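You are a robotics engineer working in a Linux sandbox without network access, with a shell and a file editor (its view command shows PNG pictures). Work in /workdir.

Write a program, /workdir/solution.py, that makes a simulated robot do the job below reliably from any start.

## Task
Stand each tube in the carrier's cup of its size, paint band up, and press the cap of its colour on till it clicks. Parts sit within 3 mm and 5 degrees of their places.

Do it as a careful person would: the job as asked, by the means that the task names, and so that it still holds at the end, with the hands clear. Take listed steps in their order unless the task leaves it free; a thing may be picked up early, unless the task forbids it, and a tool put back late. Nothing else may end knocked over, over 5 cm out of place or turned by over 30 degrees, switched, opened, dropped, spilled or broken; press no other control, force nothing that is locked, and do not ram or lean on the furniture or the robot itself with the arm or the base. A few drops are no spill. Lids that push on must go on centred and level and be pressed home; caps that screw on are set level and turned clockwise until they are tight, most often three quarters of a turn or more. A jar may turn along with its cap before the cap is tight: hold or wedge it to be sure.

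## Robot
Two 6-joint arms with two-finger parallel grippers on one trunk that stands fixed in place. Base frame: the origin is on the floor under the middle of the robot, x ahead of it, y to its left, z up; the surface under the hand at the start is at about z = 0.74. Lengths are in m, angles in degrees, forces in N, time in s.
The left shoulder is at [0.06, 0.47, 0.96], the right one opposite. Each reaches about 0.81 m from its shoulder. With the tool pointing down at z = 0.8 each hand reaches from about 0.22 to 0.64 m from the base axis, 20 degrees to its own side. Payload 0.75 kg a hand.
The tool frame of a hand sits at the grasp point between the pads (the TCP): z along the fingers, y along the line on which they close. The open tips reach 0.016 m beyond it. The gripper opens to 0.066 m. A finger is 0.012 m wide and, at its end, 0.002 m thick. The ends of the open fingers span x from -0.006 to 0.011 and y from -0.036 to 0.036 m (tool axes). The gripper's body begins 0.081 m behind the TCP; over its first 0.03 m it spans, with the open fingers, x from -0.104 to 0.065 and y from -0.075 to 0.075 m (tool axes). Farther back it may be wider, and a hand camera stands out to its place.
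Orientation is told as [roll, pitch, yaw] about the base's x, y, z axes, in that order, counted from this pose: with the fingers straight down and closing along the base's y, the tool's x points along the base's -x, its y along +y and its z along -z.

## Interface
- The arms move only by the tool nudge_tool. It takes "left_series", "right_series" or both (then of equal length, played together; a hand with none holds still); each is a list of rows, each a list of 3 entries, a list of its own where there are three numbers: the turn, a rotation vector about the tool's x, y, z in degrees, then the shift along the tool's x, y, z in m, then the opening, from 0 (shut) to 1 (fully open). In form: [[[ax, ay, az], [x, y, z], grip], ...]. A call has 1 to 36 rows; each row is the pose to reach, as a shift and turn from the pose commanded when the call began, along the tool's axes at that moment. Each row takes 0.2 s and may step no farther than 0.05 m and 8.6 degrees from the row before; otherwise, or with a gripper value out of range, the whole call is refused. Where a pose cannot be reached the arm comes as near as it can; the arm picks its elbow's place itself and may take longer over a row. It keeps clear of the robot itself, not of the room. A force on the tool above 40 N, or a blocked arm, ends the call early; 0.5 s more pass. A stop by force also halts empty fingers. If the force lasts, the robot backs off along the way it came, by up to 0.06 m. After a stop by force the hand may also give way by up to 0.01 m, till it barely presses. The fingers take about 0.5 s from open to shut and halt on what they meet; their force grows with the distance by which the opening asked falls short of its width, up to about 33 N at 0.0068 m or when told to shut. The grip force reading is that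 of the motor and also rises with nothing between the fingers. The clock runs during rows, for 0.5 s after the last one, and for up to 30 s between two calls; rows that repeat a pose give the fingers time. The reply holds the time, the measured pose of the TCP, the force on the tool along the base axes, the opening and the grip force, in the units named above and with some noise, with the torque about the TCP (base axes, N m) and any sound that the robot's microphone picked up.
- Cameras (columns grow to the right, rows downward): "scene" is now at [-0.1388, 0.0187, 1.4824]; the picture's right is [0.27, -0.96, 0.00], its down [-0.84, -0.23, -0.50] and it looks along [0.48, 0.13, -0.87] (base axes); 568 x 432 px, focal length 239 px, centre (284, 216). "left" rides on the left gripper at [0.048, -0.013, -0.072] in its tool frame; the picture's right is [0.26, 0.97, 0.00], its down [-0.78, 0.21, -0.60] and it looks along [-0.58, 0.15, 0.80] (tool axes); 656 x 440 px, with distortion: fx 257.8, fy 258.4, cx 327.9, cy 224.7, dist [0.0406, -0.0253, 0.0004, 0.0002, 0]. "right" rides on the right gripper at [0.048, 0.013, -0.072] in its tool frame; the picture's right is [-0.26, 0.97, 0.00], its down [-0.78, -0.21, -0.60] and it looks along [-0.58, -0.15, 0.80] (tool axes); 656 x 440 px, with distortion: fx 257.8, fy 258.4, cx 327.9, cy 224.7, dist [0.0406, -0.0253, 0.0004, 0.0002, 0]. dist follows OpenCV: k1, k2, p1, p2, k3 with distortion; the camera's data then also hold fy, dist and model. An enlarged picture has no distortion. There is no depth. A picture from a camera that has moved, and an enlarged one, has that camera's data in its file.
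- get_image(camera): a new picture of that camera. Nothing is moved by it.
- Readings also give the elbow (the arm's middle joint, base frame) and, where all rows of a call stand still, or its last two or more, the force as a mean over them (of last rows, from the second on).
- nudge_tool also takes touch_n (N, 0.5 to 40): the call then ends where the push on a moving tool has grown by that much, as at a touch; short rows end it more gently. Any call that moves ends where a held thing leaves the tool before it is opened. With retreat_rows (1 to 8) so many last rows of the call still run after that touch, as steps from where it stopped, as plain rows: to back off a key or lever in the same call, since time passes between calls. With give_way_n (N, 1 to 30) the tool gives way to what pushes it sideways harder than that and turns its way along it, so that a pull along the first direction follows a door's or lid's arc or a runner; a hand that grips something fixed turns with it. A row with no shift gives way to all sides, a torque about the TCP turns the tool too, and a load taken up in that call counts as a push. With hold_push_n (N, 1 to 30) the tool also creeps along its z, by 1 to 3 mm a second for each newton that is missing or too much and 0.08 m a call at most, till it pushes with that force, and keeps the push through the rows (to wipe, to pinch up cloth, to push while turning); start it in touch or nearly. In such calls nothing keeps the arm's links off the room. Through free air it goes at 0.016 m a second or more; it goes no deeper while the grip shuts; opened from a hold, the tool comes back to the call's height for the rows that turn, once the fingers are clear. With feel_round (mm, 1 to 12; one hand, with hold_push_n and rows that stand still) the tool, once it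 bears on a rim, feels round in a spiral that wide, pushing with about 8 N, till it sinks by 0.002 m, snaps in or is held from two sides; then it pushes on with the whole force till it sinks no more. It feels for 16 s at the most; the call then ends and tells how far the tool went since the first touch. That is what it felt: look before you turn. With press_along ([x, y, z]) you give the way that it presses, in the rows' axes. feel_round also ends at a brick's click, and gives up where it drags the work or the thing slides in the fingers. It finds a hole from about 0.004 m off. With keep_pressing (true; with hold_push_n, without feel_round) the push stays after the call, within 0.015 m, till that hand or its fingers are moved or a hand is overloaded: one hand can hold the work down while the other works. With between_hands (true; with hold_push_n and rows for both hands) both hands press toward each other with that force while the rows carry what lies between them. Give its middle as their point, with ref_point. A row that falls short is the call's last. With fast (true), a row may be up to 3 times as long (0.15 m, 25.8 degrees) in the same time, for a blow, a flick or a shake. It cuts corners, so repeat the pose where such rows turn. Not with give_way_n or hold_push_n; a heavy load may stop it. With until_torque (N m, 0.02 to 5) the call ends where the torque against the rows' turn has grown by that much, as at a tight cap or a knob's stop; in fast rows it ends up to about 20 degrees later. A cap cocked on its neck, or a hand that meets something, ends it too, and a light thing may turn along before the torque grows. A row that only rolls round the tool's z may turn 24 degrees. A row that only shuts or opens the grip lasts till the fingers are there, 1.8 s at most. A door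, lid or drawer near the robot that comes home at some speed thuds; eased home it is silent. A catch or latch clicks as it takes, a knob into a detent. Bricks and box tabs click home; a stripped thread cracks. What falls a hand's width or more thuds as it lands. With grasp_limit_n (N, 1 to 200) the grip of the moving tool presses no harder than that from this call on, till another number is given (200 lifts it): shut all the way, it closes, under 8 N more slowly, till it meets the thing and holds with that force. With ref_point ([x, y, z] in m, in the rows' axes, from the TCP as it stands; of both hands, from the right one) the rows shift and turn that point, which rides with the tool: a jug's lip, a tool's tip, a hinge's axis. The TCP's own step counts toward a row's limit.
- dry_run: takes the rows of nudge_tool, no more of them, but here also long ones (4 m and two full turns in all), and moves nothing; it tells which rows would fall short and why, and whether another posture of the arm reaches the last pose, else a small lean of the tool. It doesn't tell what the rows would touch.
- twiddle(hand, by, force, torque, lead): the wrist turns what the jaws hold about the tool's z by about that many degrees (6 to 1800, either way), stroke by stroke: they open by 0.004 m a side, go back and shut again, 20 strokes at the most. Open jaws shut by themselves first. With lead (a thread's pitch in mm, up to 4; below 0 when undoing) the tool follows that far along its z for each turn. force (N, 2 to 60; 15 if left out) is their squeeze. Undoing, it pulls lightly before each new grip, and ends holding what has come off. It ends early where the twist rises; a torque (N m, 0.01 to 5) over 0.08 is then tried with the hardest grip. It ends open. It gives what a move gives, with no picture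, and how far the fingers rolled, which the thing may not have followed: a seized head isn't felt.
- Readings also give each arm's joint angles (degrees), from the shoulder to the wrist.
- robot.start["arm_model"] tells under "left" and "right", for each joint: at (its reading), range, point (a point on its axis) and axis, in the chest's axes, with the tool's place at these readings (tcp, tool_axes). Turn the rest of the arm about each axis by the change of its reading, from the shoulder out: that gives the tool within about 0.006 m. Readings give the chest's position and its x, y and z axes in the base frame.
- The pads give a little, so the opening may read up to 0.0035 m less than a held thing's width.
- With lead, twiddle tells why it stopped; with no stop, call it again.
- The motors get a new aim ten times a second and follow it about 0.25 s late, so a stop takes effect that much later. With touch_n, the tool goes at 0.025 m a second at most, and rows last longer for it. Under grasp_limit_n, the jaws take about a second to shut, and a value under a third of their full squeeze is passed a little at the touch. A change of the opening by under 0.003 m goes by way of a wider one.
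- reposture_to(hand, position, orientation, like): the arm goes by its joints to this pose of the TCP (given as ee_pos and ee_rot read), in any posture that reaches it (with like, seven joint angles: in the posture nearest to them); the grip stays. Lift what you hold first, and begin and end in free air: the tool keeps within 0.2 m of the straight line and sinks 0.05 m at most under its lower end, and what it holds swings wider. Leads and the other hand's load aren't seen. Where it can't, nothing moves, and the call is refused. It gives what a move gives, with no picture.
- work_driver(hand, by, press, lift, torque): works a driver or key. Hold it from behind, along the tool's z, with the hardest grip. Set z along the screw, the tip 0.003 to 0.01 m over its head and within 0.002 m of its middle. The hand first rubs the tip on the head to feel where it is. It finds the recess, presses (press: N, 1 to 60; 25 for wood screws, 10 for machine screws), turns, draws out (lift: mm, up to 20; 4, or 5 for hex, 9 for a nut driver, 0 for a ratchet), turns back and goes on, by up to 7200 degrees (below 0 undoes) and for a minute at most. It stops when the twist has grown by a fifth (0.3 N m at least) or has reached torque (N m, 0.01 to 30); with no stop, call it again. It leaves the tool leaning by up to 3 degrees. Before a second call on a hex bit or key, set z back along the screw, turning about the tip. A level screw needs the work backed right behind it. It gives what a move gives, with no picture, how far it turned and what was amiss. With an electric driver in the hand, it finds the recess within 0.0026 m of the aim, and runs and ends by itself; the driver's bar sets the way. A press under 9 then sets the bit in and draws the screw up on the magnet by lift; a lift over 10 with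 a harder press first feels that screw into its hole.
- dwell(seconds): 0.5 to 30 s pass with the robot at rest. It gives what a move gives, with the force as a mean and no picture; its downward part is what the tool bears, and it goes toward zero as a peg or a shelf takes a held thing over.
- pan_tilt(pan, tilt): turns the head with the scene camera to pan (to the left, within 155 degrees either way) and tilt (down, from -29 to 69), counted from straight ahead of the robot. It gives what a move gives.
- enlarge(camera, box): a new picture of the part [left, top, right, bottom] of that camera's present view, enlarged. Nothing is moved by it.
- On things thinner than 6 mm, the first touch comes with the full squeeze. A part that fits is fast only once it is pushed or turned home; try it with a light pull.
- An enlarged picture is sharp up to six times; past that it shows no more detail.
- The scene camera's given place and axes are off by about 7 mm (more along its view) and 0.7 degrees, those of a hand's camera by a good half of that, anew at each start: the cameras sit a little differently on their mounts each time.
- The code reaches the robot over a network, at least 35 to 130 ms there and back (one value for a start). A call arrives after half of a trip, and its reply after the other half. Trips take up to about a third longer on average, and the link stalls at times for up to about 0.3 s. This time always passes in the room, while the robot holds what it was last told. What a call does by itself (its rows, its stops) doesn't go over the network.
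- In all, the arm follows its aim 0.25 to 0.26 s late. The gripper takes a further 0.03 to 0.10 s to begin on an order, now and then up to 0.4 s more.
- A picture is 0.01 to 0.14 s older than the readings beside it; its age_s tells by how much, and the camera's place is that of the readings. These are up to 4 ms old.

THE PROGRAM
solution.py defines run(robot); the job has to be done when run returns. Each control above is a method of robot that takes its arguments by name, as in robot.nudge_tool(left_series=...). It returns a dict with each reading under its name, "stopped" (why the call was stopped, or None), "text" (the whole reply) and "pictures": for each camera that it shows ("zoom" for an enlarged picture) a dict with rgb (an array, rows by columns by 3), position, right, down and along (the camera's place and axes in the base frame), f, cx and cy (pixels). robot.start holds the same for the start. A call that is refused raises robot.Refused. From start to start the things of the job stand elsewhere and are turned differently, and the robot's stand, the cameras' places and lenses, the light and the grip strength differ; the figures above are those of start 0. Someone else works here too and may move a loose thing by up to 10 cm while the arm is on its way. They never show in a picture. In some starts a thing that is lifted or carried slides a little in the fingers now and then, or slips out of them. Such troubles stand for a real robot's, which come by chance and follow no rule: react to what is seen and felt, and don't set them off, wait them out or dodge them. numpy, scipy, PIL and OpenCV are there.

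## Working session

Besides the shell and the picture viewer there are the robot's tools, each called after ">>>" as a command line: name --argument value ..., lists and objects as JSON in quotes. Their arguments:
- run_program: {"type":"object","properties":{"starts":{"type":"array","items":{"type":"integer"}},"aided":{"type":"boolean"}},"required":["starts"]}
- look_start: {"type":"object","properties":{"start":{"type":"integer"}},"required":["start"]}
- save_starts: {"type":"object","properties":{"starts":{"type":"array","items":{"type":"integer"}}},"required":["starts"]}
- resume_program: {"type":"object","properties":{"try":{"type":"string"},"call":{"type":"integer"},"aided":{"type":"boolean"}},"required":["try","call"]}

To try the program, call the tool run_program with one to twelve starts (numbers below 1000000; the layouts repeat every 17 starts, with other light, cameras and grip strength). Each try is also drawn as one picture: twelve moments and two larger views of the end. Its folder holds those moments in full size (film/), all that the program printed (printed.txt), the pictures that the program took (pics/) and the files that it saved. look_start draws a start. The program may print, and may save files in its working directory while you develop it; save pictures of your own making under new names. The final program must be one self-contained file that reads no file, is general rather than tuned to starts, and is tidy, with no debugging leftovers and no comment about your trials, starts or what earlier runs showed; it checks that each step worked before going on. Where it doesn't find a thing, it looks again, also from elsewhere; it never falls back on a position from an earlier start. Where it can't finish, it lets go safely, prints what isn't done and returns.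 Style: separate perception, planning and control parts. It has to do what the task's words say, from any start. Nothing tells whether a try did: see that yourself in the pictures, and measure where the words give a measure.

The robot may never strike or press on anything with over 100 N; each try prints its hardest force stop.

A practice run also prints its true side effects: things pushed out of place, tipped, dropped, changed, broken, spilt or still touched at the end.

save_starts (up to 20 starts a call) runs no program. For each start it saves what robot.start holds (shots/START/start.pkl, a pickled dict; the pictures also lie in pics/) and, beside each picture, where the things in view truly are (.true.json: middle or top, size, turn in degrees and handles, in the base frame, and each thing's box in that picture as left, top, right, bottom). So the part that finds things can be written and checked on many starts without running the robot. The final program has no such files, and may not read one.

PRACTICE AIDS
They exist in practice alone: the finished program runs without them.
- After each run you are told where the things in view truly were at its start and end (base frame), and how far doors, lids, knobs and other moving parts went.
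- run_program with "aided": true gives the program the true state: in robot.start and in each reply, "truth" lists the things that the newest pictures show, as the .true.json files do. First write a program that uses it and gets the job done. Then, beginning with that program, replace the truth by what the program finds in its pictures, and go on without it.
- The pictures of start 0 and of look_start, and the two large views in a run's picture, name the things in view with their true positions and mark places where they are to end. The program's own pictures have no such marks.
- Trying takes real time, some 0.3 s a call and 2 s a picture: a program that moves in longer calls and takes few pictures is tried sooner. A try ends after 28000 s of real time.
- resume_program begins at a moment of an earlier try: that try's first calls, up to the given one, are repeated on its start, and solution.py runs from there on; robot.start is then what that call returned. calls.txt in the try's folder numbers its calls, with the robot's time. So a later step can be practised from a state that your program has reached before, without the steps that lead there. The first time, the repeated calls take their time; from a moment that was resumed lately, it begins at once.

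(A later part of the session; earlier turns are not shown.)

>>> run_program --starts '[122,133,140,147,157,124,125,126,127,128,129,131]' --aided true

```text
start 122: the program ran to its end; ended at 633 s after 731 calls; force stops 0; side effects: none; picture: runs/041_start122/film.png
truly, at the start (base frame, m): tube carrier middle [0.534, -0.013, 0.763], turned -177.0 degrees; yellow banded tube middle [0.39, 0.342, 0.766], turned -90.0 degrees; red banded tube middle [0.39, 0.214, 0.77], turned -90.0 degrees; blue banded tube middle [0.39, 0.406, 0.773], turned -90.0 degrees; green banded tube middle [0.39, 0.278, 0.777], turned -90.0 degrees; end cap middle [0.365, -0.272, 0.75], turned 3.0 degrees; end cap middle [0.325, 0.089, 0.75], turned 157.0 degrees; end cap middle [0.438, -0.216, 0.75], turned 90.0 degrees; end cap middle [0.468, -0.288, 0.75], turned -145.0 degrees
truly, at the end (base frame, m): tube carrier middle [0.535, -0.013, 0.763], turned -177.0 degrees; yellow banded tube middle [0.64, -0.013, 0.813], turned 52.0 degrees; red banded tube middle [0.575, -0.017, 0.813], turned -149.0 degrees; blue banded tube middle [0.505, -0.021, 0.813], turned -136.0 degrees; green banded tube middle [0.43, -0.026, 0.813], turned -137.0 degrees; end cap middle [0.64, -0.013, 0.871], turned 15.0 degrees; end cap middle [0.575, -0.017, 0.871], turned 66.0 degrees; end cap middle [0.505, -0.021, 0.871], turned -126.0 degrees; end cap middle [0.43, -0.026, 0.871], turned 98.0 degrees
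Setback: the red cap isn't seen where it was
All tubes stand and all caps clicked.

start 133: the program ran to its end; ended at 724 s after 752 calls; force stops 0; side effects: none; picture: runs/041_start133/film.png
truly, at the start (base frame, m): tube carrier middle [0.492, -0.067, 0.763], turned 136.0 degrees; yellow banded tube middle [0.39, 0.242, 0.766], turned -90.0 degrees; red banded tube middle [0.39, 0.114, 0.77], turned -90.0 degrees; blue banded tube middle [0.39, 0.306, 0.773], turned -90.0 degrees; green banded tube middle [0.39, 0.178, 0.777], turned -90.0 degrees; end cap middle [0.309, -0.191, 0.75], turned 12.0 degrees; end cap middle [0.305, -0.1, 0.75], turned 112.0 degrees; end cap middle [0.416, -0.297, 0.75], turned 176.0 degrees; end cap middle [0.494, -0.255, 0.75], turned -7.0 degrees
truly, at the end (base frame, m): tube carrier middle [0.492, -0.067, 0.763], turned 136.0 degrees; yellow banded tube middle [0.563, -0.144, 0.813], turned -31.0 degrees; red banded tube middle [0.516, -0.099, 0.813], turned -164.0 degrees; blue banded tube middle [0.466, -0.051, 0.813], turned -104.0 degrees; green banded tube middle [0.412, 0.001, 0.813], turned -134.0 degrees; end cap middle [0.563, -0.144, 0.871], turned 149.0 degrees; end cap middle [0.516, -0.099, 0.871], turned -67.0 degrees; end cap middle [0.466, -0.051, 0.871], turned -38.0 degrees; end cap middle [0.412, 0.001, 0.871], turned -128.0 degrees
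All tubes stand and all caps clicked.

start 140: the program ran to its end; ended at 807 s after 832 calls; force stops 0; side effects: none; picture: runs/041_start140/film.png
truly, at the start (base frame, m): tube carrier middle [0.634, -0.173, 0.763], turned 30.0 degrees; yellow banded tube middle [0.44, 0.292, 0.766], turned -90.0 degrees; red banded tube middle [0.44, 0.164, 0.77], turned -90.0 degrees; blue banded tube middle [0.44, 0.356, 0.773], turned -90.0 degrees; green banded tube middle [0.44, 0.228, 0.777], turned -90.0 degrees; end cap middle [0.685, -0.387, 0.75], turned -52.0 degrees; end cap middle [0.305, -0.207, 0.75], turned 16.0 degrees; end cap middle [0.503, -0.446, 0.75], turned 113.0 degrees; end cap middle [0.366, -0.061, 0.75], turned -9.0 degrees
truly, at the end (base frame, m): tube carrier middle [0.634, -0.172, 0.763], turned 30.0 degrees; yellow banded tube middle [0.54, -0.22, 0.813], turned -43.0 degrees; red banded tube middle [0.596, -0.187, 0.813], turned 142.0 degrees; blue banded tube middle [0.657, -0.153, 0.813], turned 164.0 degrees; green banded tube middle [0.722, -0.115, 0.813], turned 120.0 degrees; end cap middle [0.54, -0.22, 0.871], turned -31.0 degrees; end cap middle [0.596, -0.187, 0.871], turned -154.0 degrees; end cap middle [0.657, -0.153, 0.871], turned -96.0 degrees; end cap middle [0.722, -0.115, 0.871], turned -28.0 degrees
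All tubes stand and all caps clicked.

start 147: the program ran to its end; ended at 793 s after 815 calls; force stops 0; side effects: none; picture: runs/041_start147/film.png
truly, at the start (base frame, m): tube carrier middle [0.643, -0.16, 0.763], turned -179.0 degrees; yellow banded tube middle [0.44, 0.392, 0.766], turned -90.0 degrees; red banded tube middle [0.44, 0.264, 0.77], turned -90.0 degrees; blue banded tube middle [0.44, 0.456, 0.773], turned -90.0 degrees; green banded tube middle [0.44, 0.328, 0.777], turned -90.0 degrees; end cap middle [0.484, -0.032, 0.75], turned -176.0 degrees; end cap middle [0.479, -0.32, 0.75], turned -9.0 degrees; end cap middle [0.321, -0.076, 0.75], turned -63.0 degrees; end cap middle [0.301, -0.254, 0.75], turned 77.0 degrees
truly, at the end (base frame, m): tube carrier middle [0.643, -0.16, 0.763], turned -179.0 degrees; yellow banded tube middle [0.747, -0.165, 0.813], turned -44.0 degrees; red banded tube middle [0.683, -0.165, 0.813], turned 154.0 degrees; blue banded tube middle [0.613, -0.166, 0.813], turned 141.0 degrees; green banded tube middle [0.538, -0.167, 0.813], turned 141.0 degrees; end cap middle [0.747, -0.165, 0.871], turned 134.0 degrees; end cap middle [0.683, -0.165, 0.871], turned 11.0 degrees; end cap middle [0.613, -0.166, 0.871], turned 26.0 degrees; end cap middle [0.538, -0.167, 0.871], turned -82.0 degrees
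All tubes stand and all caps clicked.

start 157: the program ran to its end; ended at 800 s after 857 calls; force stops 0; side effects: none; picture: runs/041_start157/film.png
truly, at the start (base frame, m): tube carrier middle [0.634, -0.173, 0.763], turned 30.0 degrees; yellow banded tube middle [0.44, 0.292, 0.766], turned -90.0 degrees; red banded tube middle [0.44, 0.164, 0.77], turned -90.0 degrees; blue banded tube middle [0.44, 0.356, 0.773], turned -90.0 degrees; green banded tube middle [0.44, 0.228, 0.777], turned -90.0 degrees; end cap middle [0.685, -0.387, 0.75], turned -52.0 degrees; end cap middle [0.305, -0.207, 0.75], turned 16.0 degrees; end cap middle [0.503, -0.446, 0.75], turned 113.0 degrees; end cap middle [0.366, -0.061, 0.75], turned -9.0 degrees
truly, at the end (base frame, m): tube carrier middle [0.634, -0.171, 0.763], turned 29.0 degrees; yellow banded tube middle [0.539, -0.218, 0.813], turned -37.0 degrees; red banded tube middle [0.596, -0.186, 0.813], turned 142.0 degrees; blue banded tube middle [0.657, -0.152, 0.813], turned 121.0 degrees; green banded tube middle [0.722, -0.115, 0.813], turned 117.0 degrees; end cap middle [0.539, -0.218, 0.871], turned -31.0 degrees; end cap middle [0.596, -0.186, 0.871], turned -155.0 degrees; end cap middle [0.657, -0.152, 0.871], turned -99.0 degrees; end cap middle [0.722, -0.115, 0.871], turned -26.0 degrees
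Setback: the left arm was stopped: stopped (left hand): the held thing left the tool; the commanded pose is now the measured one
All tubes stand and all caps clicked.

start 124: the program ran to its end; ended at 622 s after 727 calls; force stops 0; side effects: none; picture: runs/041_start124/film.png
truly, at the start (base frame, m): tube carrier middle [0.502, 0.022, 0.763], turned -31.0 degrees; yellow banded tube middle [0.34, 0.392, 0.766], turned -90.0 degrees; red banded tube middle [0.34, 0.264, 0.77], turned -90.0 degrees; blue banded tube middle [0.34, 0.456, 0.773], turned -90.0 degrees; green banded tube middle [0.34, 0.328, 0.777], turned -90.0 degrees; end cap middle [0.453, -0.182, 0.75], turned -70.0 degrees; end cap middle [0.279, -0.194, 0.75], turned -157.0 degrees; end cap middle [0.268, -0.126, 0.75], turned 115.0 degrees; end cap middle [0.304, -0.036, 0.75], turned -22.0 degrees
truly, at the end (base frame, m): tube carrier middle [0.503, 0.023, 0.763], turned -31.0 degrees; yellow banded tube middle [0.416, 0.082, 0.813], turned 35.0 degrees; red banded tube middle [0.472, 0.049, 0.813], turned -162.0 degrees; blue banded tube middle [0.531, 0.013, 0.813], turned -163.0 degrees; green banded tube middle [0.595, -0.027, 0.813], turned -152.0 degrees; end cap middle [0.416, 0.082, 0.871], turned 28.0 degrees; end cap middle [0.472, 0.049, 0.871], turned 41.0 degrees; end cap middle [0.531, 0.013, 0.871], turned 177.0 degrees; end cap middle [0.595, -0.027, 0.871], turned -133.0 degrees
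All tubes stand and all caps clicked.

start 125: the program ran to its end; ended at 620 s after 709 calls; force stops 0; side effects: none; picture: runs/041_start125/film.png
truly, at the start (base frame, m): tube carrier middle [0.414, 0.067, 0.763], turned -35.0 degrees; yellow banded tube middle [0.39, 0.342, 0.766], turned -90.0 degrees; red banded tube middle [0.39, 0.214, 0.77], turned -90.0 degrees; blue banded tube middle [0.39, 0.406, 0.773], turned -90.0 degrees; green banded tube middle [0.39, 0.278, 0.777], turned -90.0 degrees; end cap middle [0.271, -0.179, 0.75], turned 100.0 degrees; end cap middle [0.346, -0.147, 0.75], turned -27.0 degrees; end cap middle [0.428, -0.382, 0.75], turned 158.0 degrees; end cap middle [0.329, -0.306, 0.75], turned -39.0 degrees
truly, at the end (base frame, m): tube carrier middle [0.414, 0.067, 0.763], turned -35.0 degrees; yellow banded tube middle [0.332, 0.133, 0.813], turned 20.0 degrees; red banded tube middle [0.384, 0.095, 0.813], turned -105.0 degrees; blue banded tube middle [0.441, 0.054, 0.813], turned -166.0 degrees; green banded tube middle [0.502, 0.011, 0.813], turned 165.0 degrees; end cap middle [0.332, 0.133, 0.871], turned -46.0 degrees; end cap middle [0.384, 0.095, 0.871], turned -172.0 degrees; end cap middle [0.441, 0.054, 0.871], turned 51.0 degrees; end cap middle [0.502, 0.011, 0.871], turned 3.0 degrees
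All tubes stand and all caps clicked.

start 126: the program ran to its end; ended at 661 s after 748 calls; force stops 0; side effects: none; picture: runs/041_start126/film.png
truly, at the start (base frame, m): tube carrier middle [0.496, -0.014, 0.763], turned 178.0 degrees; yellow banded tube middle [0.39, 0.292, 0.766], turned -90.0 degrees; red banded tube middle [0.39, 0.164, 0.77], turned -90.0 degrees; blue banded tube middle [0.39, 0.356, 0.773], turned -90.0 degrees; green banded tube middle [0.39, 0.228, 0.777], turned -90.0 degrees; end cap middle [0.509, -0.113, 0.75], turned -153.0 degrees; end cap middle [0.463, -0.196, 0.75], turned 102.0 degrees; end cap middle [0.458, -0.294, 0.75], turned 28.0 degrees; end cap middle [0.571, -0.219, 0.75], turned -45.0 degrees
truly, at the end (base frame, m): tube carrier middle [0.496, -0.014, 0.763], turned 178.0 degrees; yellow banded tube middle [0.6, -0.023, 0.813], turned 47.0 degrees; red banded tube middle [0.535, -0.021, 0.813], turned -153.0 degrees; blue banded tube middle [0.465, -0.019, 0.813], turned -140.0 degrees; green banded tube middle [0.39, -0.017, 0.813], turned -141.0 degrees; end cap middle [0.6, -0.023, 0.871], turned -114.0 degrees; end cap middle [0.535, -0.021, 0.871], turned -159.0 degrees; end cap middle [0.465, -0.019, 0.871], turned -153.0 degrees; end cap middle [0.39, -0.017, 0.871], turned 13.0 degrees
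All tubes stand and all caps clicked.

start 127: the program ran to its end; ended at 904 s after 985 calls; force stops 0; side effects: none; picture: runs/041_start127/film.png
truly, at the start (base frame, m): tube carrier middle [0.566, 0.005, 0.763], turned 157.0 degrees; yellow banded tube middle [0.39, 0.342, 0.766], turned -90.0 degrees; red banded tube middle [0.39, 0.214, 0.77], turned -90.0 degrees; blue banded tube middle [0.39, 0.406, 0.773], turned -90.0 degrees; green banded tube middle [0.39, 0.278, 0.777], turned -90.0 degrees; end cap middle [0.494, -0.139, 0.75], turned -143.0 degrees; end cap middle [0.271, -0.12, 0.75], turned -142.0 degrees; end cap middle [0.371, -0.087, 0.75], turned 62.0 degrees; end cap middle [0.313, 0.025, 0.75], turned 60.0 degrees
truly, at the end (base frame, m): tube carrier middle [0.567, 0.004, 0.763], turned 157.0 degrees; yellow banded tube middle [0.66, -0.043, 0.813], turned -46.0 degrees; red banded tube middle [0.6, -0.017, 0.813], turned -159.0 degrees; blue banded tube middle [0.536, 0.011, 0.813], turned -159.0 degrees; green banded tube middle [0.467, 0.041, 0.813], turned -146.0 degrees; end cap middle [0.66, -0.043, 0.871], turned 135.0 degrees; end cap middle [0.6, -0.017, 0.871], turned 113.0 degrees; end cap middle [0.536, 0.011, 0.871], turned 88.0 degrees; end cap middle [0.467, 0.041, 0.871], turned -14.0 degrees
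Setback: the left arm was stopped: stopped (left hand): the held thing left the tool; the commanded pose is now the measured one
Setback: the blue tube isn't seen where it was
Setback: the blue tube isn't seen where it was
Setback: the blue tube isn't seen where it was
Setback: the carrier isn't seen where it was
Setback: the left arm was stopped: stopped (left hand): the held thing left the tool; the commanded pose is now the measured one
All tubes stand and all caps clicked.

start 128: the program ran to its end; ended at 667 s after 751 calls; force stops 0; side effects: none; picture: runs/041_start128/film.png
truly, at the start (base frame, m): tube carrier middle [0.51, -0.03, 0.763], turned -111.0 degrees; yellow banded tube middle [0.39, 0.342, 0.766], turned -90.0 degrees; red banded tube middle [0.39, 0.214, 0.77], turned -90.0 degrees; blue banded tube middle [0.39, 0.406, 0.773], turned -90.0 degrees; green banded tube middle [0.39, 0.278, 0.777], turned -90.0 degrees; end cap middle [0.646, -0.181, 0.75], turned 48.0 degrees; end cap middle [0.314, -0.206, 0.75], turned -135.0 degrees; end cap middle [0.45, -0.289, 0.75], turned -3.0 degrees; end cap middle [0.309, -0.029, 0.75], turned -15.0 degrees
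truly, at the end (base frame, m): tube carrier middle [0.51, -0.03, 0.763], turned -111.0 degrees; yellow banded tube middle [0.552, 0.066, 0.813], turned 48.0 degrees; red banded tube middle [0.529, 0.005, 0.813], turned -101.0 degrees; blue banded tube middle [0.505, -0.06, 0.813], turned -111.0 degrees; green banded tube middle [0.478, -0.13, 0.813], turned -121.0 degrees; end cap middle [0.552, 0.066, 0.871], turned 97.0 degrees; end cap middle [0.529, 0.005, 0.871], turned 14.0 degrees; end cap middle [0.505, -0.06, 0.871], turned 166.0 degrees; end cap middle [0.478, -0.13, 0.871], turned 54.0 degrees
All tubes stand and all caps clicked.

start 129: the program ran to its end; ended at 723 s after 785 calls; force stops 0; side effects: none; picture: runs/041_start129/film.png
truly, at the start (base frame, m): tube carrier middle [0.593, 0.089, 0.763], turned -123.0 degrees; yellow banded tube middle [0.39, 0.392, 0.766], turned -90.0 degrees; red banded tube middle [0.39, 0.264, 0.77], turned -90.0 degrees; blue banded tube middle [0.39, 0.456, 0.773], turned -90.0 degrees; green banded tube middle [0.39, 0.328, 0.777], turned -90.0 degrees; end cap middle [0.537, -0.099, 0.75], turned 8.0 degrees; end cap middle [0.594, -0.122, 0.75], turned 144.0 degrees; end cap middle [0.302, -0.261, 0.75], turned -74.0 degrees; end cap middle [0.424, -0.139, 0.75], turned -101.0 degrees
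truly, at the end (base frame, m): tube carrier middle [0.593, 0.089, 0.763], turned -123.0 degrees; yellow banded tube middle [0.655, 0.174, 0.813], turned 64.0 degrees; red banded tube middle [0.619, 0.12, 0.813], turned -123.0 degrees; blue banded tube middle [0.582, 0.06, 0.813], turned -131.0 degrees; green banded tube middle [0.542, -0.003, 0.813], turned -112.0 degrees; end cap middle [0.655, 0.174, 0.871], turned -6.0 degrees; end cap middle [0.619, 0.12, 0.871], turned 113.0 degrees; end cap middle [0.582, 0.06, 0.871], turned 74.0 degrees; end cap middle [0.542, -0.003, 0.871], turned 167.0 degrees
All tubes stand and all caps clicked.

start 131: the program ran to its end; ended at 679 s after 704 calls; force stops 0; side effects: none; picture: runs/041_start131/film.png
truly, at the start (base frame, m): tube carrier middle [0.432, 0.05, 0.763], turned 92.0 degrees; yellow banded tube middle [0.34, 0.392, 0.766], turned -90.0 degrees; red banded tube middle [0.34, 0.264, 0.77], turned -90.0 degrees; blue banded tube middle [0.34, 0.456, 0.773], turned -90.0 degrees; green banded tube middle [0.34, 0.328, 0.777], turned -90.0 degrees; end cap middle [0.281, 0.072, 0.75], turned -172.0 degrees; end cap middle [0.283, -0.292, 0.75], turned -112.0 degrees; end cap middle [0.275, -0.197, 0.75], turned 80.0 degrees; end cap middle [0.347, -0.355, 0.75], turned 116.0 degrees
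truly, at the end (base frame, m): tube carrier middle [0.432, 0.05, 0.763], turned 92.0 degrees; yellow banded tube middle [0.431, -0.056, 0.813], turned 92.0 degrees; red banded tube middle [0.428, 0.009, 0.813], turned -139.0 degrees; blue banded tube middle [0.425, 0.079, 0.813], turned -138.0 degrees; green banded tube middle [0.422, 0.154, 0.813], turned -131.0 degrees; end cap middle [0.431, -0.056, 0.871], turned 121.0 degrees; end cap middle [0.428, 0.009, 0.871], turned 49.0 degrees; end cap middle [0.425, 0.079, 0.871], turned -29.0 degrees; end cap middle [0.422, 0.154, 0.871], turned 167.0 degrees
All tubes stand and all caps clicked.
```

```bash
cd /workdir/dev; wc -l src/*.py; sed -n 470,645p ../runs/041_start127/out.txt | cut -c1-220 | head -10; wc -l ../runs/041_start127/out.txt
```

```text
   449 src/a_base.py
   180 src/b_belief.py
   188 src/c_vision.py
   359 src/d_eyes.py
   490 src/e_plan.py
   158 src/f_control.py
   305 src/g_skills.py
   199 src/h_job.py
  2328 total
615 [780s cpu 68] back_off left
618 [788s cpu 70] back_off right
618 [788s cpu 70] survey
   ## MOVED 619 yellow tube [0.655, -0.055, 0.818] -> [0.66, -0.043, 0.813] -46.0 0
   ## MOVED 619 red tube [0.595, -0.03, 0.818] -> [0.6, -0.017, 0.813] -159.0 0
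   ## MOVED 619 yellow cap [0.651, -0.065, 0.874] -> [0.66, -0.043, 0.871] 135.0 0
   ## MOVED 619 red cap [0.591, -0.042, 0.874] -> [0.6, -0.017, 0.871] 113.0 0
     630 scene carrier found n 425 share 0.82 sur 0.6 innov [-0.61 -0.24  0.62] err [-3.07  0.52  0.6 ] tilt 0/0.2
     631 scene yellow tube found n 73 share 0.91 sur 0.6 innov [ 0.58 -0.11 -0.8 ] err [-3.55  0.47  0.24] tilt 0/0.5
     632 scene red tube found n 102 share 0.90 sur 0.9 innov [ 0.13  0.1  -0.23] err [-3.32  0.56 -0.  ] tilt 0/0.2
770 ../runs/041_start127/out.txt
```

```bash
cd /workdir/dev; cat src/h_job.py
```

```text
# --------------------------------------------------------------------------
# The job
# --------------------------------------------------------------------------

class Job:
    """Takes one part after another home, and takes stock after any setback."""

    HEAD_POSES = ((0, 50), (14, 55), (-14, 45))
    LOOKOUTS = ((0.38, 0.12), (0.62, 0.12), (0.62, 0.4), (0.38, 0.4), (0.2, 0.42), (0.2, 0.15))
    MOST_STEPS, MOST_FAILURES = 100, 12

    def __init__(self, robot):
        self.carrier = Carrier()
        self.tubes = [Tube(colour, self.carrier) for colour in TUBE_RADII]
        self.caps = [Cap(tube) for tube in self.tubes]
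        self.parts = [self.carrier, *self.tubes, *self.caps]
        self.belief = Belief({side: Chain(side, robot.start) for side in SIDES}, self.parts)
        self.rig = Rig(robot, self.belief)
        self.eyes = Eyes(self.rig, self.belief)
        self.planner = Planner(self.belief, self.carrier)
        self.skills = Skills(self.rig, self.eyes, self.planner)
        self.uncalibrated, self.order, self.failures = list(SIDES), (), Counter()

    # Taking stock

    def outlooks(self):
        """Points one camera after another at the table, and yields its name."""
        for side in SIDES:
            self.skills.park(side)
        for pan, tilt in self.HEAD_POSES:
            self.rig.move("pan_tilt", pan=pan, tilt=tilt)
            self.eyes.take("scene")
            yield "scene"
        for side, (x, y) in itertools.product(SIDES, self.LOOKOUTS):
            if self.skills.overlook(side, np.array([x, y * self.belief.chains[side].sign, TABLE])):
                yield side

    def survey(self):
        """See or find each part that isn't in a hand, if need be from elsewhere."""
        belief = self.belief
        lost = [part for part in self.parts if belief.parent.get(part) not in SIDES
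                and (belief.knows(part) or self.failures[part] < self.MOST_FAILURES)]

        def located(survey, part):
            hangs_on_lost = part in belief.parent and not belief.knows(part)
            return not hangs_on_lost and (survey.confirm(part) or survey.search(part))

        for camera in self.outlooks():
            survey = Survey(self.eyes, camera)
            lost = [part for part in lost if not located(survey, part)]
            if not lost:
                return
        self.failures.update(3 * lost)

    def calibrate(self, side):
        """Learn an arm's errors from seeing the parts in several postures."""
        layout, shoulder = self.belief.layout(), self.belief.chains[side].shoulder
        places = sorted((pose[:3, 3] for pose in layout.values()),
                        key=lambda place: length(place - shoulder))
        target = (np.mean(places[:4], axis=0) + layout[self.carrier][:3, 3]) / 2
        self.skills.park(OTHER[side])
        for posture in self.planner.calibration_postures(side, target):
            self.skills.travel(side, posture)
            self.eyes.study(side)

    def note_rack(self):
        """The tubes start out on two rails, which stay in the way."""
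        for tube in filter(self.belief.knows, self.tubes):
            pose = self.belief.pose(tube)
            across = unit(np.cross(pose[:3, 2], UP))
            for along in (-0.04, 0.04):
                centre = carry(pose, along * UP)
                self.belief.fixtures.append(np.r_[centre[:2], TABLE + 0.018, across, 0.04, 0.009])

    def take_stock(self):
        for side in SIDES:
            self.skills.back_off(side)
        self.survey()
        if not self.belief.knows(self.carrier):
            raise Setback("the carrier isn't to be found")
        while self.uncalibrated:
            self.calibrate(self.uncalibrated[0])
            self.uncalibrated.pop(0)
        if not self.belief.fixtures:
            self.note_rack()
        undone = [cap for cap in self.caps if not self.done(cap)]
        self.order = self.planner.order(undone, self.failures)

    # Working

    def seated(self, part):
        return self.belief.knows(part) and self.belief.parent[part] is part.mate

    def done(self, part):
        return self.seated(part) and (isinstance(part, Tube) or part in self.skills.clicked)

    def next_part(self):
        """What is in a hand comes first, then each tube and its cap in turn.

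        A part that keeps failing is given up in the end.
        """
        for side in SIDES:
            held = self.belief.held_by(side)
            if held and self.failures[held] < 2 * self.MOST_FAILURES:
                return held
        due = [cap if self.done(cap.mate) else cap.mate for cap in self.order]
        return next((part for part in due if not self.done(part) and self.belief.knows(part)
                     and self.failures[part] < self.MOST_FAILURES), None)

    def fetch(self, part):
        stance = Itinerary(self.planner, part).first_step()
        if stance.cost == np.inf:
            self.skills.inspect(part)
            stance = Itinerary(self.planner, part).first_step()
        self.skills.pick(part, possible(stance, "take the %s to its place" % part.name))

    def deliver(self, side, part):
        """Take a held part home, or pass it on if that is the easier way."""
        itinerary, grip = Itinerary(self.planner, part), self.belief.local[part]
        stance = itinerary.next_step(side, grip)
        if stance.cost == np.inf:
            self.put_away(side, part)
            raise Setback("the %s couldn't be placed as it was held" % part.name)
        if stance.side != side:
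            self.skills.hand_over(side, part, stance.grip)
        elif stance is not itinerary.placing(side, grip):
            self.skills.set_down(part, stance)
        elif isinstance(part, Tube):
            self.skills.stand(part, stance)
        else:
            self.skills.press_on(part, stance)

    def put_away(self, side, part):
        itinerary = Itinerary(self.planner, part)
        stance = itinerary.putting_away(side, self.belief.local[part])
        self.skills.set_down(part, possible(stance, "put the %s down" % part.name))

    def advance(self, part):
        """Take a part one step nearer to its home."""
        parent = self.belief.parent[part]
        if parent is None:
            self.fetch(part)
        elif parent not in SIDES:
            stance = self.planner.pushing(part, self.belief.layout())
            self.skills.push_home(part, possible(stance, "press on the %s" % part.name))
        elif self.failures[part] < self.MOST_FAILURES and (
                isinstance(part, Tube) or self.done(part.mate)):
            self.deliver(parent, part)
        else:
            self.put_away(parent, part)

    def work(self):
        """Go on until, after a fresh look, nothing is left that can be done."""
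        unsure = True
        for _ in range(self.MOST_STEPS):
            part = None
            try:
                if unsure:
                    self.take_stock()
                part = self.next_part()
                if part is None and unsure:
                    return
                unsure = part is None
                if part:
                    self.advance(part)
            except Setback as setback:
                self.note(part, setback)
                unsure = True
                if self.failures[None] > self.MOST_FAILURES:
                    return

    def note(self, part, setback):
        print("Setback:", setback)
        self.failures[part] += 1
        self.belief.loosen()
        for side in SIDES:
            self.planner.avoid(side)

    def finish(self):
        """Empty and clear the hands, and tell what is left undone."""
        for side in SIDES:
            try:
                self.skills.back_off(side)
                if self.belief.held_by(side):
                    self.put_away(side, self.belief.held_by(side))
                self.skills.park(side)
            except Setback as setback:
                print("The %s hand isn't clear: %s" % (side, setback))
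        undone = [part.name for part in self.tubes + self.caps if not self.done(part)]
        if undone:
            print("Not done:", ", ".join(undone))
        else:
            print("All tubes stand and all caps clicked.")


def run(robot):
    job = Job(robot)
    job.work()
    job.finish()
```

```bash
cd /workdir/dev; cat src/g_skills.py
```

```text
# --------------------------------------------------------------------------
# Control: moves guided by sight
# --------------------------------------------------------------------------

class Skills:
    """Picking a part, passing it on, fitting it and letting it go."""

    SLIDE = spreads(0.5, 0.05, 0.5, 0.1, 0.8, 0.1)
    GRASP = spreads(1.5, 0.3, 1.5, 0.6, 2, 0.6)
    PLAY = spreads(0.5, 0.5, 0.3, 0.7, 0.7, 0)
    SNUG = spreads(0.2, 0.2, 0.7, 0.5, 0.5, 0)
    RUN_UP = 0.02
    HOVER_GAPS = (0.01, 0.004) + (0.003,) * 7
    ALIGNED = {Tube: 0.0009, Cap: 0.0005}
    TRIES = 4

    def __init__(self, rig, eyes, planner):
        self.rig, self.eyes, self.planner = rig, eyes, planner
        self.arms, self.belief, self.clicked = rig.arms, eyes.belief, set()

    # Moving

    def travel(self, side, posture):
        self.arms[side].travel(self.planner.route(side, posture))
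        self.allow_slide(side, 4)

    def park(self, side):
        posture = self.planner.parked(side)
        if np.max(np.abs(posture - self.belief.true_joints(side))) > 6 * DEG:
            self.travel(side, posture)

    def posture_for(self, side, tool, near):
        posture = self.planner.follow(side, near, tool)
        if posture is None:
            raise Setback("the %s arm can't reach there" % side)
        return posture

    def bring(self, side, tool):
        self.arms[side].step(self.posture_for(side, tool, self.belief.true_joints(side)))

    def shift(self, side, way):
        """Draw the hand along a straight way, as far as the arm reaches."""
        start, count = self.belief.pose(side), int(length(way) / 0.031) + 1
        for share in np.arange(1, count + 1) / count:
            posture = self.planner.follow(side, self.belief.true_joints(side),
                                          shifted(start, share * way))
            if posture is not None:
                self.arms[side].step(posture)

    def posture_with(self, side, part, goal):
        """The nearest posture that has the held part at a pose."""
        tool = turned_like(goal, self.belief.pose(part)) @ inverse(self.belief.local[part])
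        return self.posture_for(side, tool, self.belief.true_joints(side))

    def steer(self, side, part, goal):
        self.arms[side].step(self.posture_with(side, part, goal))

    def allow_slide(self, side, scale=1):
        held = self.belief.held_by(side)
        if held:
            self.belief.doubt(held, scale ** 2 * self.SLIDE)

    def overlook(self, side, target):
        """Take a hand to where it looks down on the target; false if it can't."""
        self.park(OTHER[side])
        posture = self.planner.overlooking(side, target)
        if posture is not None:
            self.travel(side, posture)
        return posture is not None

    def inspect(self, part):
        """Look at a part from close by, with the nearer hand."""
        place = self.belief.pose(part)[:3, 3]
        side = "left" if place[1] > 0 else "right"
        if self.overlook(side, place):
            self.eyes.study(side)

    # Gripping

    def holds(self, side, part):
        return -0.005 < self.arms[side].width - 2 * part.radius < 0.002

    def check_hold(self, side, part):
        if not self.holds(side, part):
            raise Setback("the %s hand doesn't hold the %s" % (side, part.name))

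    def approach(self, part, stance, way_out):
        """Come into a stance against the way out, looking as the hand nears."""
        side, hand = stance.side, self.belief.chains[stance.side].pose(stance.q)

        def tool(distance):
            pose = turned_like(self.belief.pose(part), hand @ stance.grip)
            return shifted(pose @ inverse(stance.grip), distance * way_out)

        self.travel(side, self.posture_for(side, tool(Planner.LIFT), stance.q))
        self.eyes.observe(side, [part])
        for distance in (0.038, 0.014, 0):
            if self.belief.pose(part)[:3, 2] @ (hand @ stance.grip)[:3, 2] < 0:
                raise Setback("the %s lies the other way round" % part.name)
            self.bring(side, tool(distance))
            if distance:
                self.eyes.keep_track(side, part)

    def grasp(self, part, stance, way_out):
        """Shut the fingers on a part, which then rides centred between them."""
        side = stance.side
        self.arms[side].set_fingers(opening_for(part))
        self.approach(part, stance, way_out)
        self.arms[side].set_fingers(0)
        self.check_hold(side, part)
        hand = self.belief.pose(side)
        local = inverse(hand) @ self.belief.pose(part)
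        local = righted(local, unit(local[:3, 2] * (1, 0, 1)))
        local[1, 3] = 0
        self.belief.hang(part, side, hand @ local, self.GRASP)

    def look_at_load(self, side, part):
        self.check_hold(side, part)
        self.allow_slide(side, 2)
        self.eyes.observe(side, [part])

    def pick(self, part, stance):
        self.park(OTHER[stance.side])
        try:
            self.grasp(part, stance, UP)
        except Setback:
            if part in self.eyes.missed:
                Survey(self.eyes, stance.side).search(part)
            raise
        self.shift(stance.side, Planner.LIFT * UP)
        self.look_at_load(stance.side, part)

    def hand_over(self, giver, tube, grip):
        taker = OTHER[giver]
        giving, taking = self.planner.meeting(tube, giver, self.belief.local[tube], grip)
        self.park(taker)
        self.travel(giver, giving.q)
        self.look_at_load(giver, tube)
        self.grasp(tube, taking, -self.belief.chains[taker].pose(taking.q)[:3, 2])
        self.arms[giver].set_fingers(opening_for(tube))
        self.shift(giver, -Planner.LIFT * self.belief.pose(giver)[:3, 2])
        self.look_at_load(taker, tube)

    def set_down(self, part, stance):
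        side = stance.side
        tool = self.belief.chains[side].pose(stance.q)
        rest = tool @ stance.grip
        self.park(OTHER[side])
        self.travel(side, self.posture_for(side, shifted(tool, Planner.LIFT * UP), stance.q))
        for height in (0.03, 0.008, 0.001):
            self.check_hold(side, part)
            self.eyes.look(side, [part])
            self.steer(side, part, shifted(rest, height * UP))
        self.let_go(side, part, None, rest, spreads(3, 3, 2, 0.5, 0.5, 2))

    def let_go(self, side, part, parent, pose, covariance):
        """Open, draw back and see that the part has stayed."""
        self.arms[side].set_fingers(opening_for(part))
        self.belief.hang(part, parent, pose, covariance)
        self.shift(side, Planner.LIFT * UP)
        self.eyes.observe(side, [part], ["scene"], box_around(pose[:3, 3], 0.07))

    def back_off(self, side):
        """After a setback: stop pushing, see what the hand holds and draw it clear."""
        arm, held = self.arms[side], self.belief.held_by(side)
        if arm.stopped:
            arm.relax()
        if held:
            arm.set_fingers(0)
            if not self.holds(side, held):
                self.belief.forget(held)
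            elif held in self.eyes.missed:
                Survey(self.eyes, side).search_hand(held)
        if not self.belief.held_by(side) and arm.opening == 0:
            arm.set_fingers(min(arm.width + 0.02, FULL_OPENING))
        if self.planner.travel_gap(side)(self.belief.true_joints(side)) < 0.015:
            hand = self.belief.pose(side)
            self.shift(side, Planner.LIFT * (-hand[:3, 2] if hand[2, 3] > TABLE + 0.22 else UP))

    # Fitting a tube into its cup or a cap onto its tube

    def over_mouth(self, part, gap):
        """The part's pose with its lower end so far above its mate's mouth."""
        return part.home(self.belief.layout()) @ pose_of((part.depth + gap) * UP)

    def offset(self, part):
        """How far the part's lower end is beside the mouth, and above it."""
        end = carry(inverse(self.over_mouth(part, 0)) @ self.belief.pose(part), -part.half * UP)
        return length(end[:2]), end[2] + part.half

    def mouth(self, part):
        return carry(self.over_mouth(part, 0), -part.half * UP)

    def take_places(self, part, stance):
        """Carry the part high over its home and call the other hand to watch.

        Returns a function that looks at the part and its mate from all sides.
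        """
        side, other = stance.side, OTHER[stance.side]
        self.park(other)
        self.travel(side, self.planner.waiting(part, stance))
        around = np.array([part.radius + 0.005, part.radius + 0.005, 0.02])
        post = self.planner.watching(other, box_around(self.mouth(part), around), stance.q)
        if post is not None:
            self.travel(other, post)
        helpers = ["scene"] if post is None else [other, "scene"]

        def watch(slide=1):
            self.check_hold(side, part)
            self.allow_slide(side, slide)
            focus = box_around(self.mouth(part), np.array([0.04, 0.04, 0.085]))
            self.eyes.observe(side, [part.mate, part], helpers, focus)

        return watch

    def hover(self, side, part, watch):
        """Come down, again and again, until the part hangs true just over the mouth."""
        def aligned(scale):
            beside, above = self.offset(part)
            return beside < scale * self.ALIGNED[type(part)] and above < 0.006

        for attempt, gap in enumerate(self.HOVER_GAPS):
            self.arms[side].run_up(*(self.posture_with(side, part, self.over_mouth(part, height))
                                     for height in (gap + self.RUN_UP, gap)))
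            if attempt == 0 or aligned(1 + attempt / 10):
                watch()
                if aligned(1.2 + attempt / 10):
                    return True
        return False

    def sink(self, side, part, gap):
        """Lower the part along its mate's axis, with no correction sideways."""
        axis = self.belief.pose(part.mate)[:3, 2]
        arm, start, drop = self.arms[side], self.belief.pose(side), self.offset(part)[1] - gap
        origin, count = self.belief.true_joints(side), int(abs(drop) / 0.012) + 1
        before = origin
        for share in np.arange(1, count + 1) / count:
            posture = self.posture_for(side, shifted(start, -share * drop * axis), origin)
            arm.go_on(posture - before)
            before = posture

    def enter(self, side, part, watch):
        """Lower the part into or over its mate; false if it doesn't follow."""
        for _ in range(2):
            self.sink(side, part, -0.006)
            watch(slide=3)
            beside, above = self.offset(part)
            if beside > 0.0025 or above > 0:
                return False
            if above < -0.003:
                self.sink(side, part, 0.002 - part.depth)
                watch(slide=3)
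                break
        return self.offset(part)[1] < 0.007 - part.depth

    def mate(self, part, stance):
        side, watch = stance.side, self.take_places(part, stance)
        watch()
        clicks = self.rig.clicks
        for gap in np.arange(self.offset(part)[1] - 0.025, 0.04, -0.025):
            self.steer(side, part, self.over_mouth(part, gap))
        for _ in range(self.TRIES):
            if self.hover(side, part, watch) and self.enter(side, part, watch):
                return
            if self.rig.clicks > clicks:
                return
            self.shift(side, (0.02 - self.offset(part)[1]) * UP)
            watch(slide=3)
        raise Setback("the %s won't go home" % part.name)

    def stand(self, tube, stance):
        self.mate(tube, stance)
        self.let_go(stance.side, tube, tube.mate, tube.home(self.belief.layout()), self.PLAY)

    def press(self, side, cap, forces, clicks):
        """Press ever harder until a click has been heard since the count given."""
        for force in forces:
            if self.rig.clicks == clicks:
                self.arms[side].press_down(force)
        if self.rig.clicks > clicks:
            self.clicked.add(cap)
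        self.arms[side].relax()
        self.belief.doubt(cap.mate, self.PLAY)

    def press_on(self, cap, stance):
        clicks = self.rig.clicks
        self.clicked.discard(cap)
        self.mate(cap, stance)
        self.eyes.either_way.discard(cap)
        self.press(stance.side, cap, (12, 16, 20), clicks)
        self.let_go(stance.side, cap, cap.mate, cap.home(self.belief.layout()), self.SNUG)

    def push_home(self, cap, stance):
        """Press with the shut fingertips on a cap that sits on its tube."""
        side = stance.side
        self.park(OTHER[side])
        self.arms[side].set_fingers(0)
        self.approach(cap, stance, UP)
        self.press(side, cap, (10, 18, 26, 30), self.rig.clicks)
        self.belief.hang(cap, cap.mate, cap.home(self.belief.layout()), self.SNUG)
        self.shift(side, Planner.LIFT * UP)
        if cap not in self.clicked:
            raise Setback("the %s didn't click" % cap.name)
```

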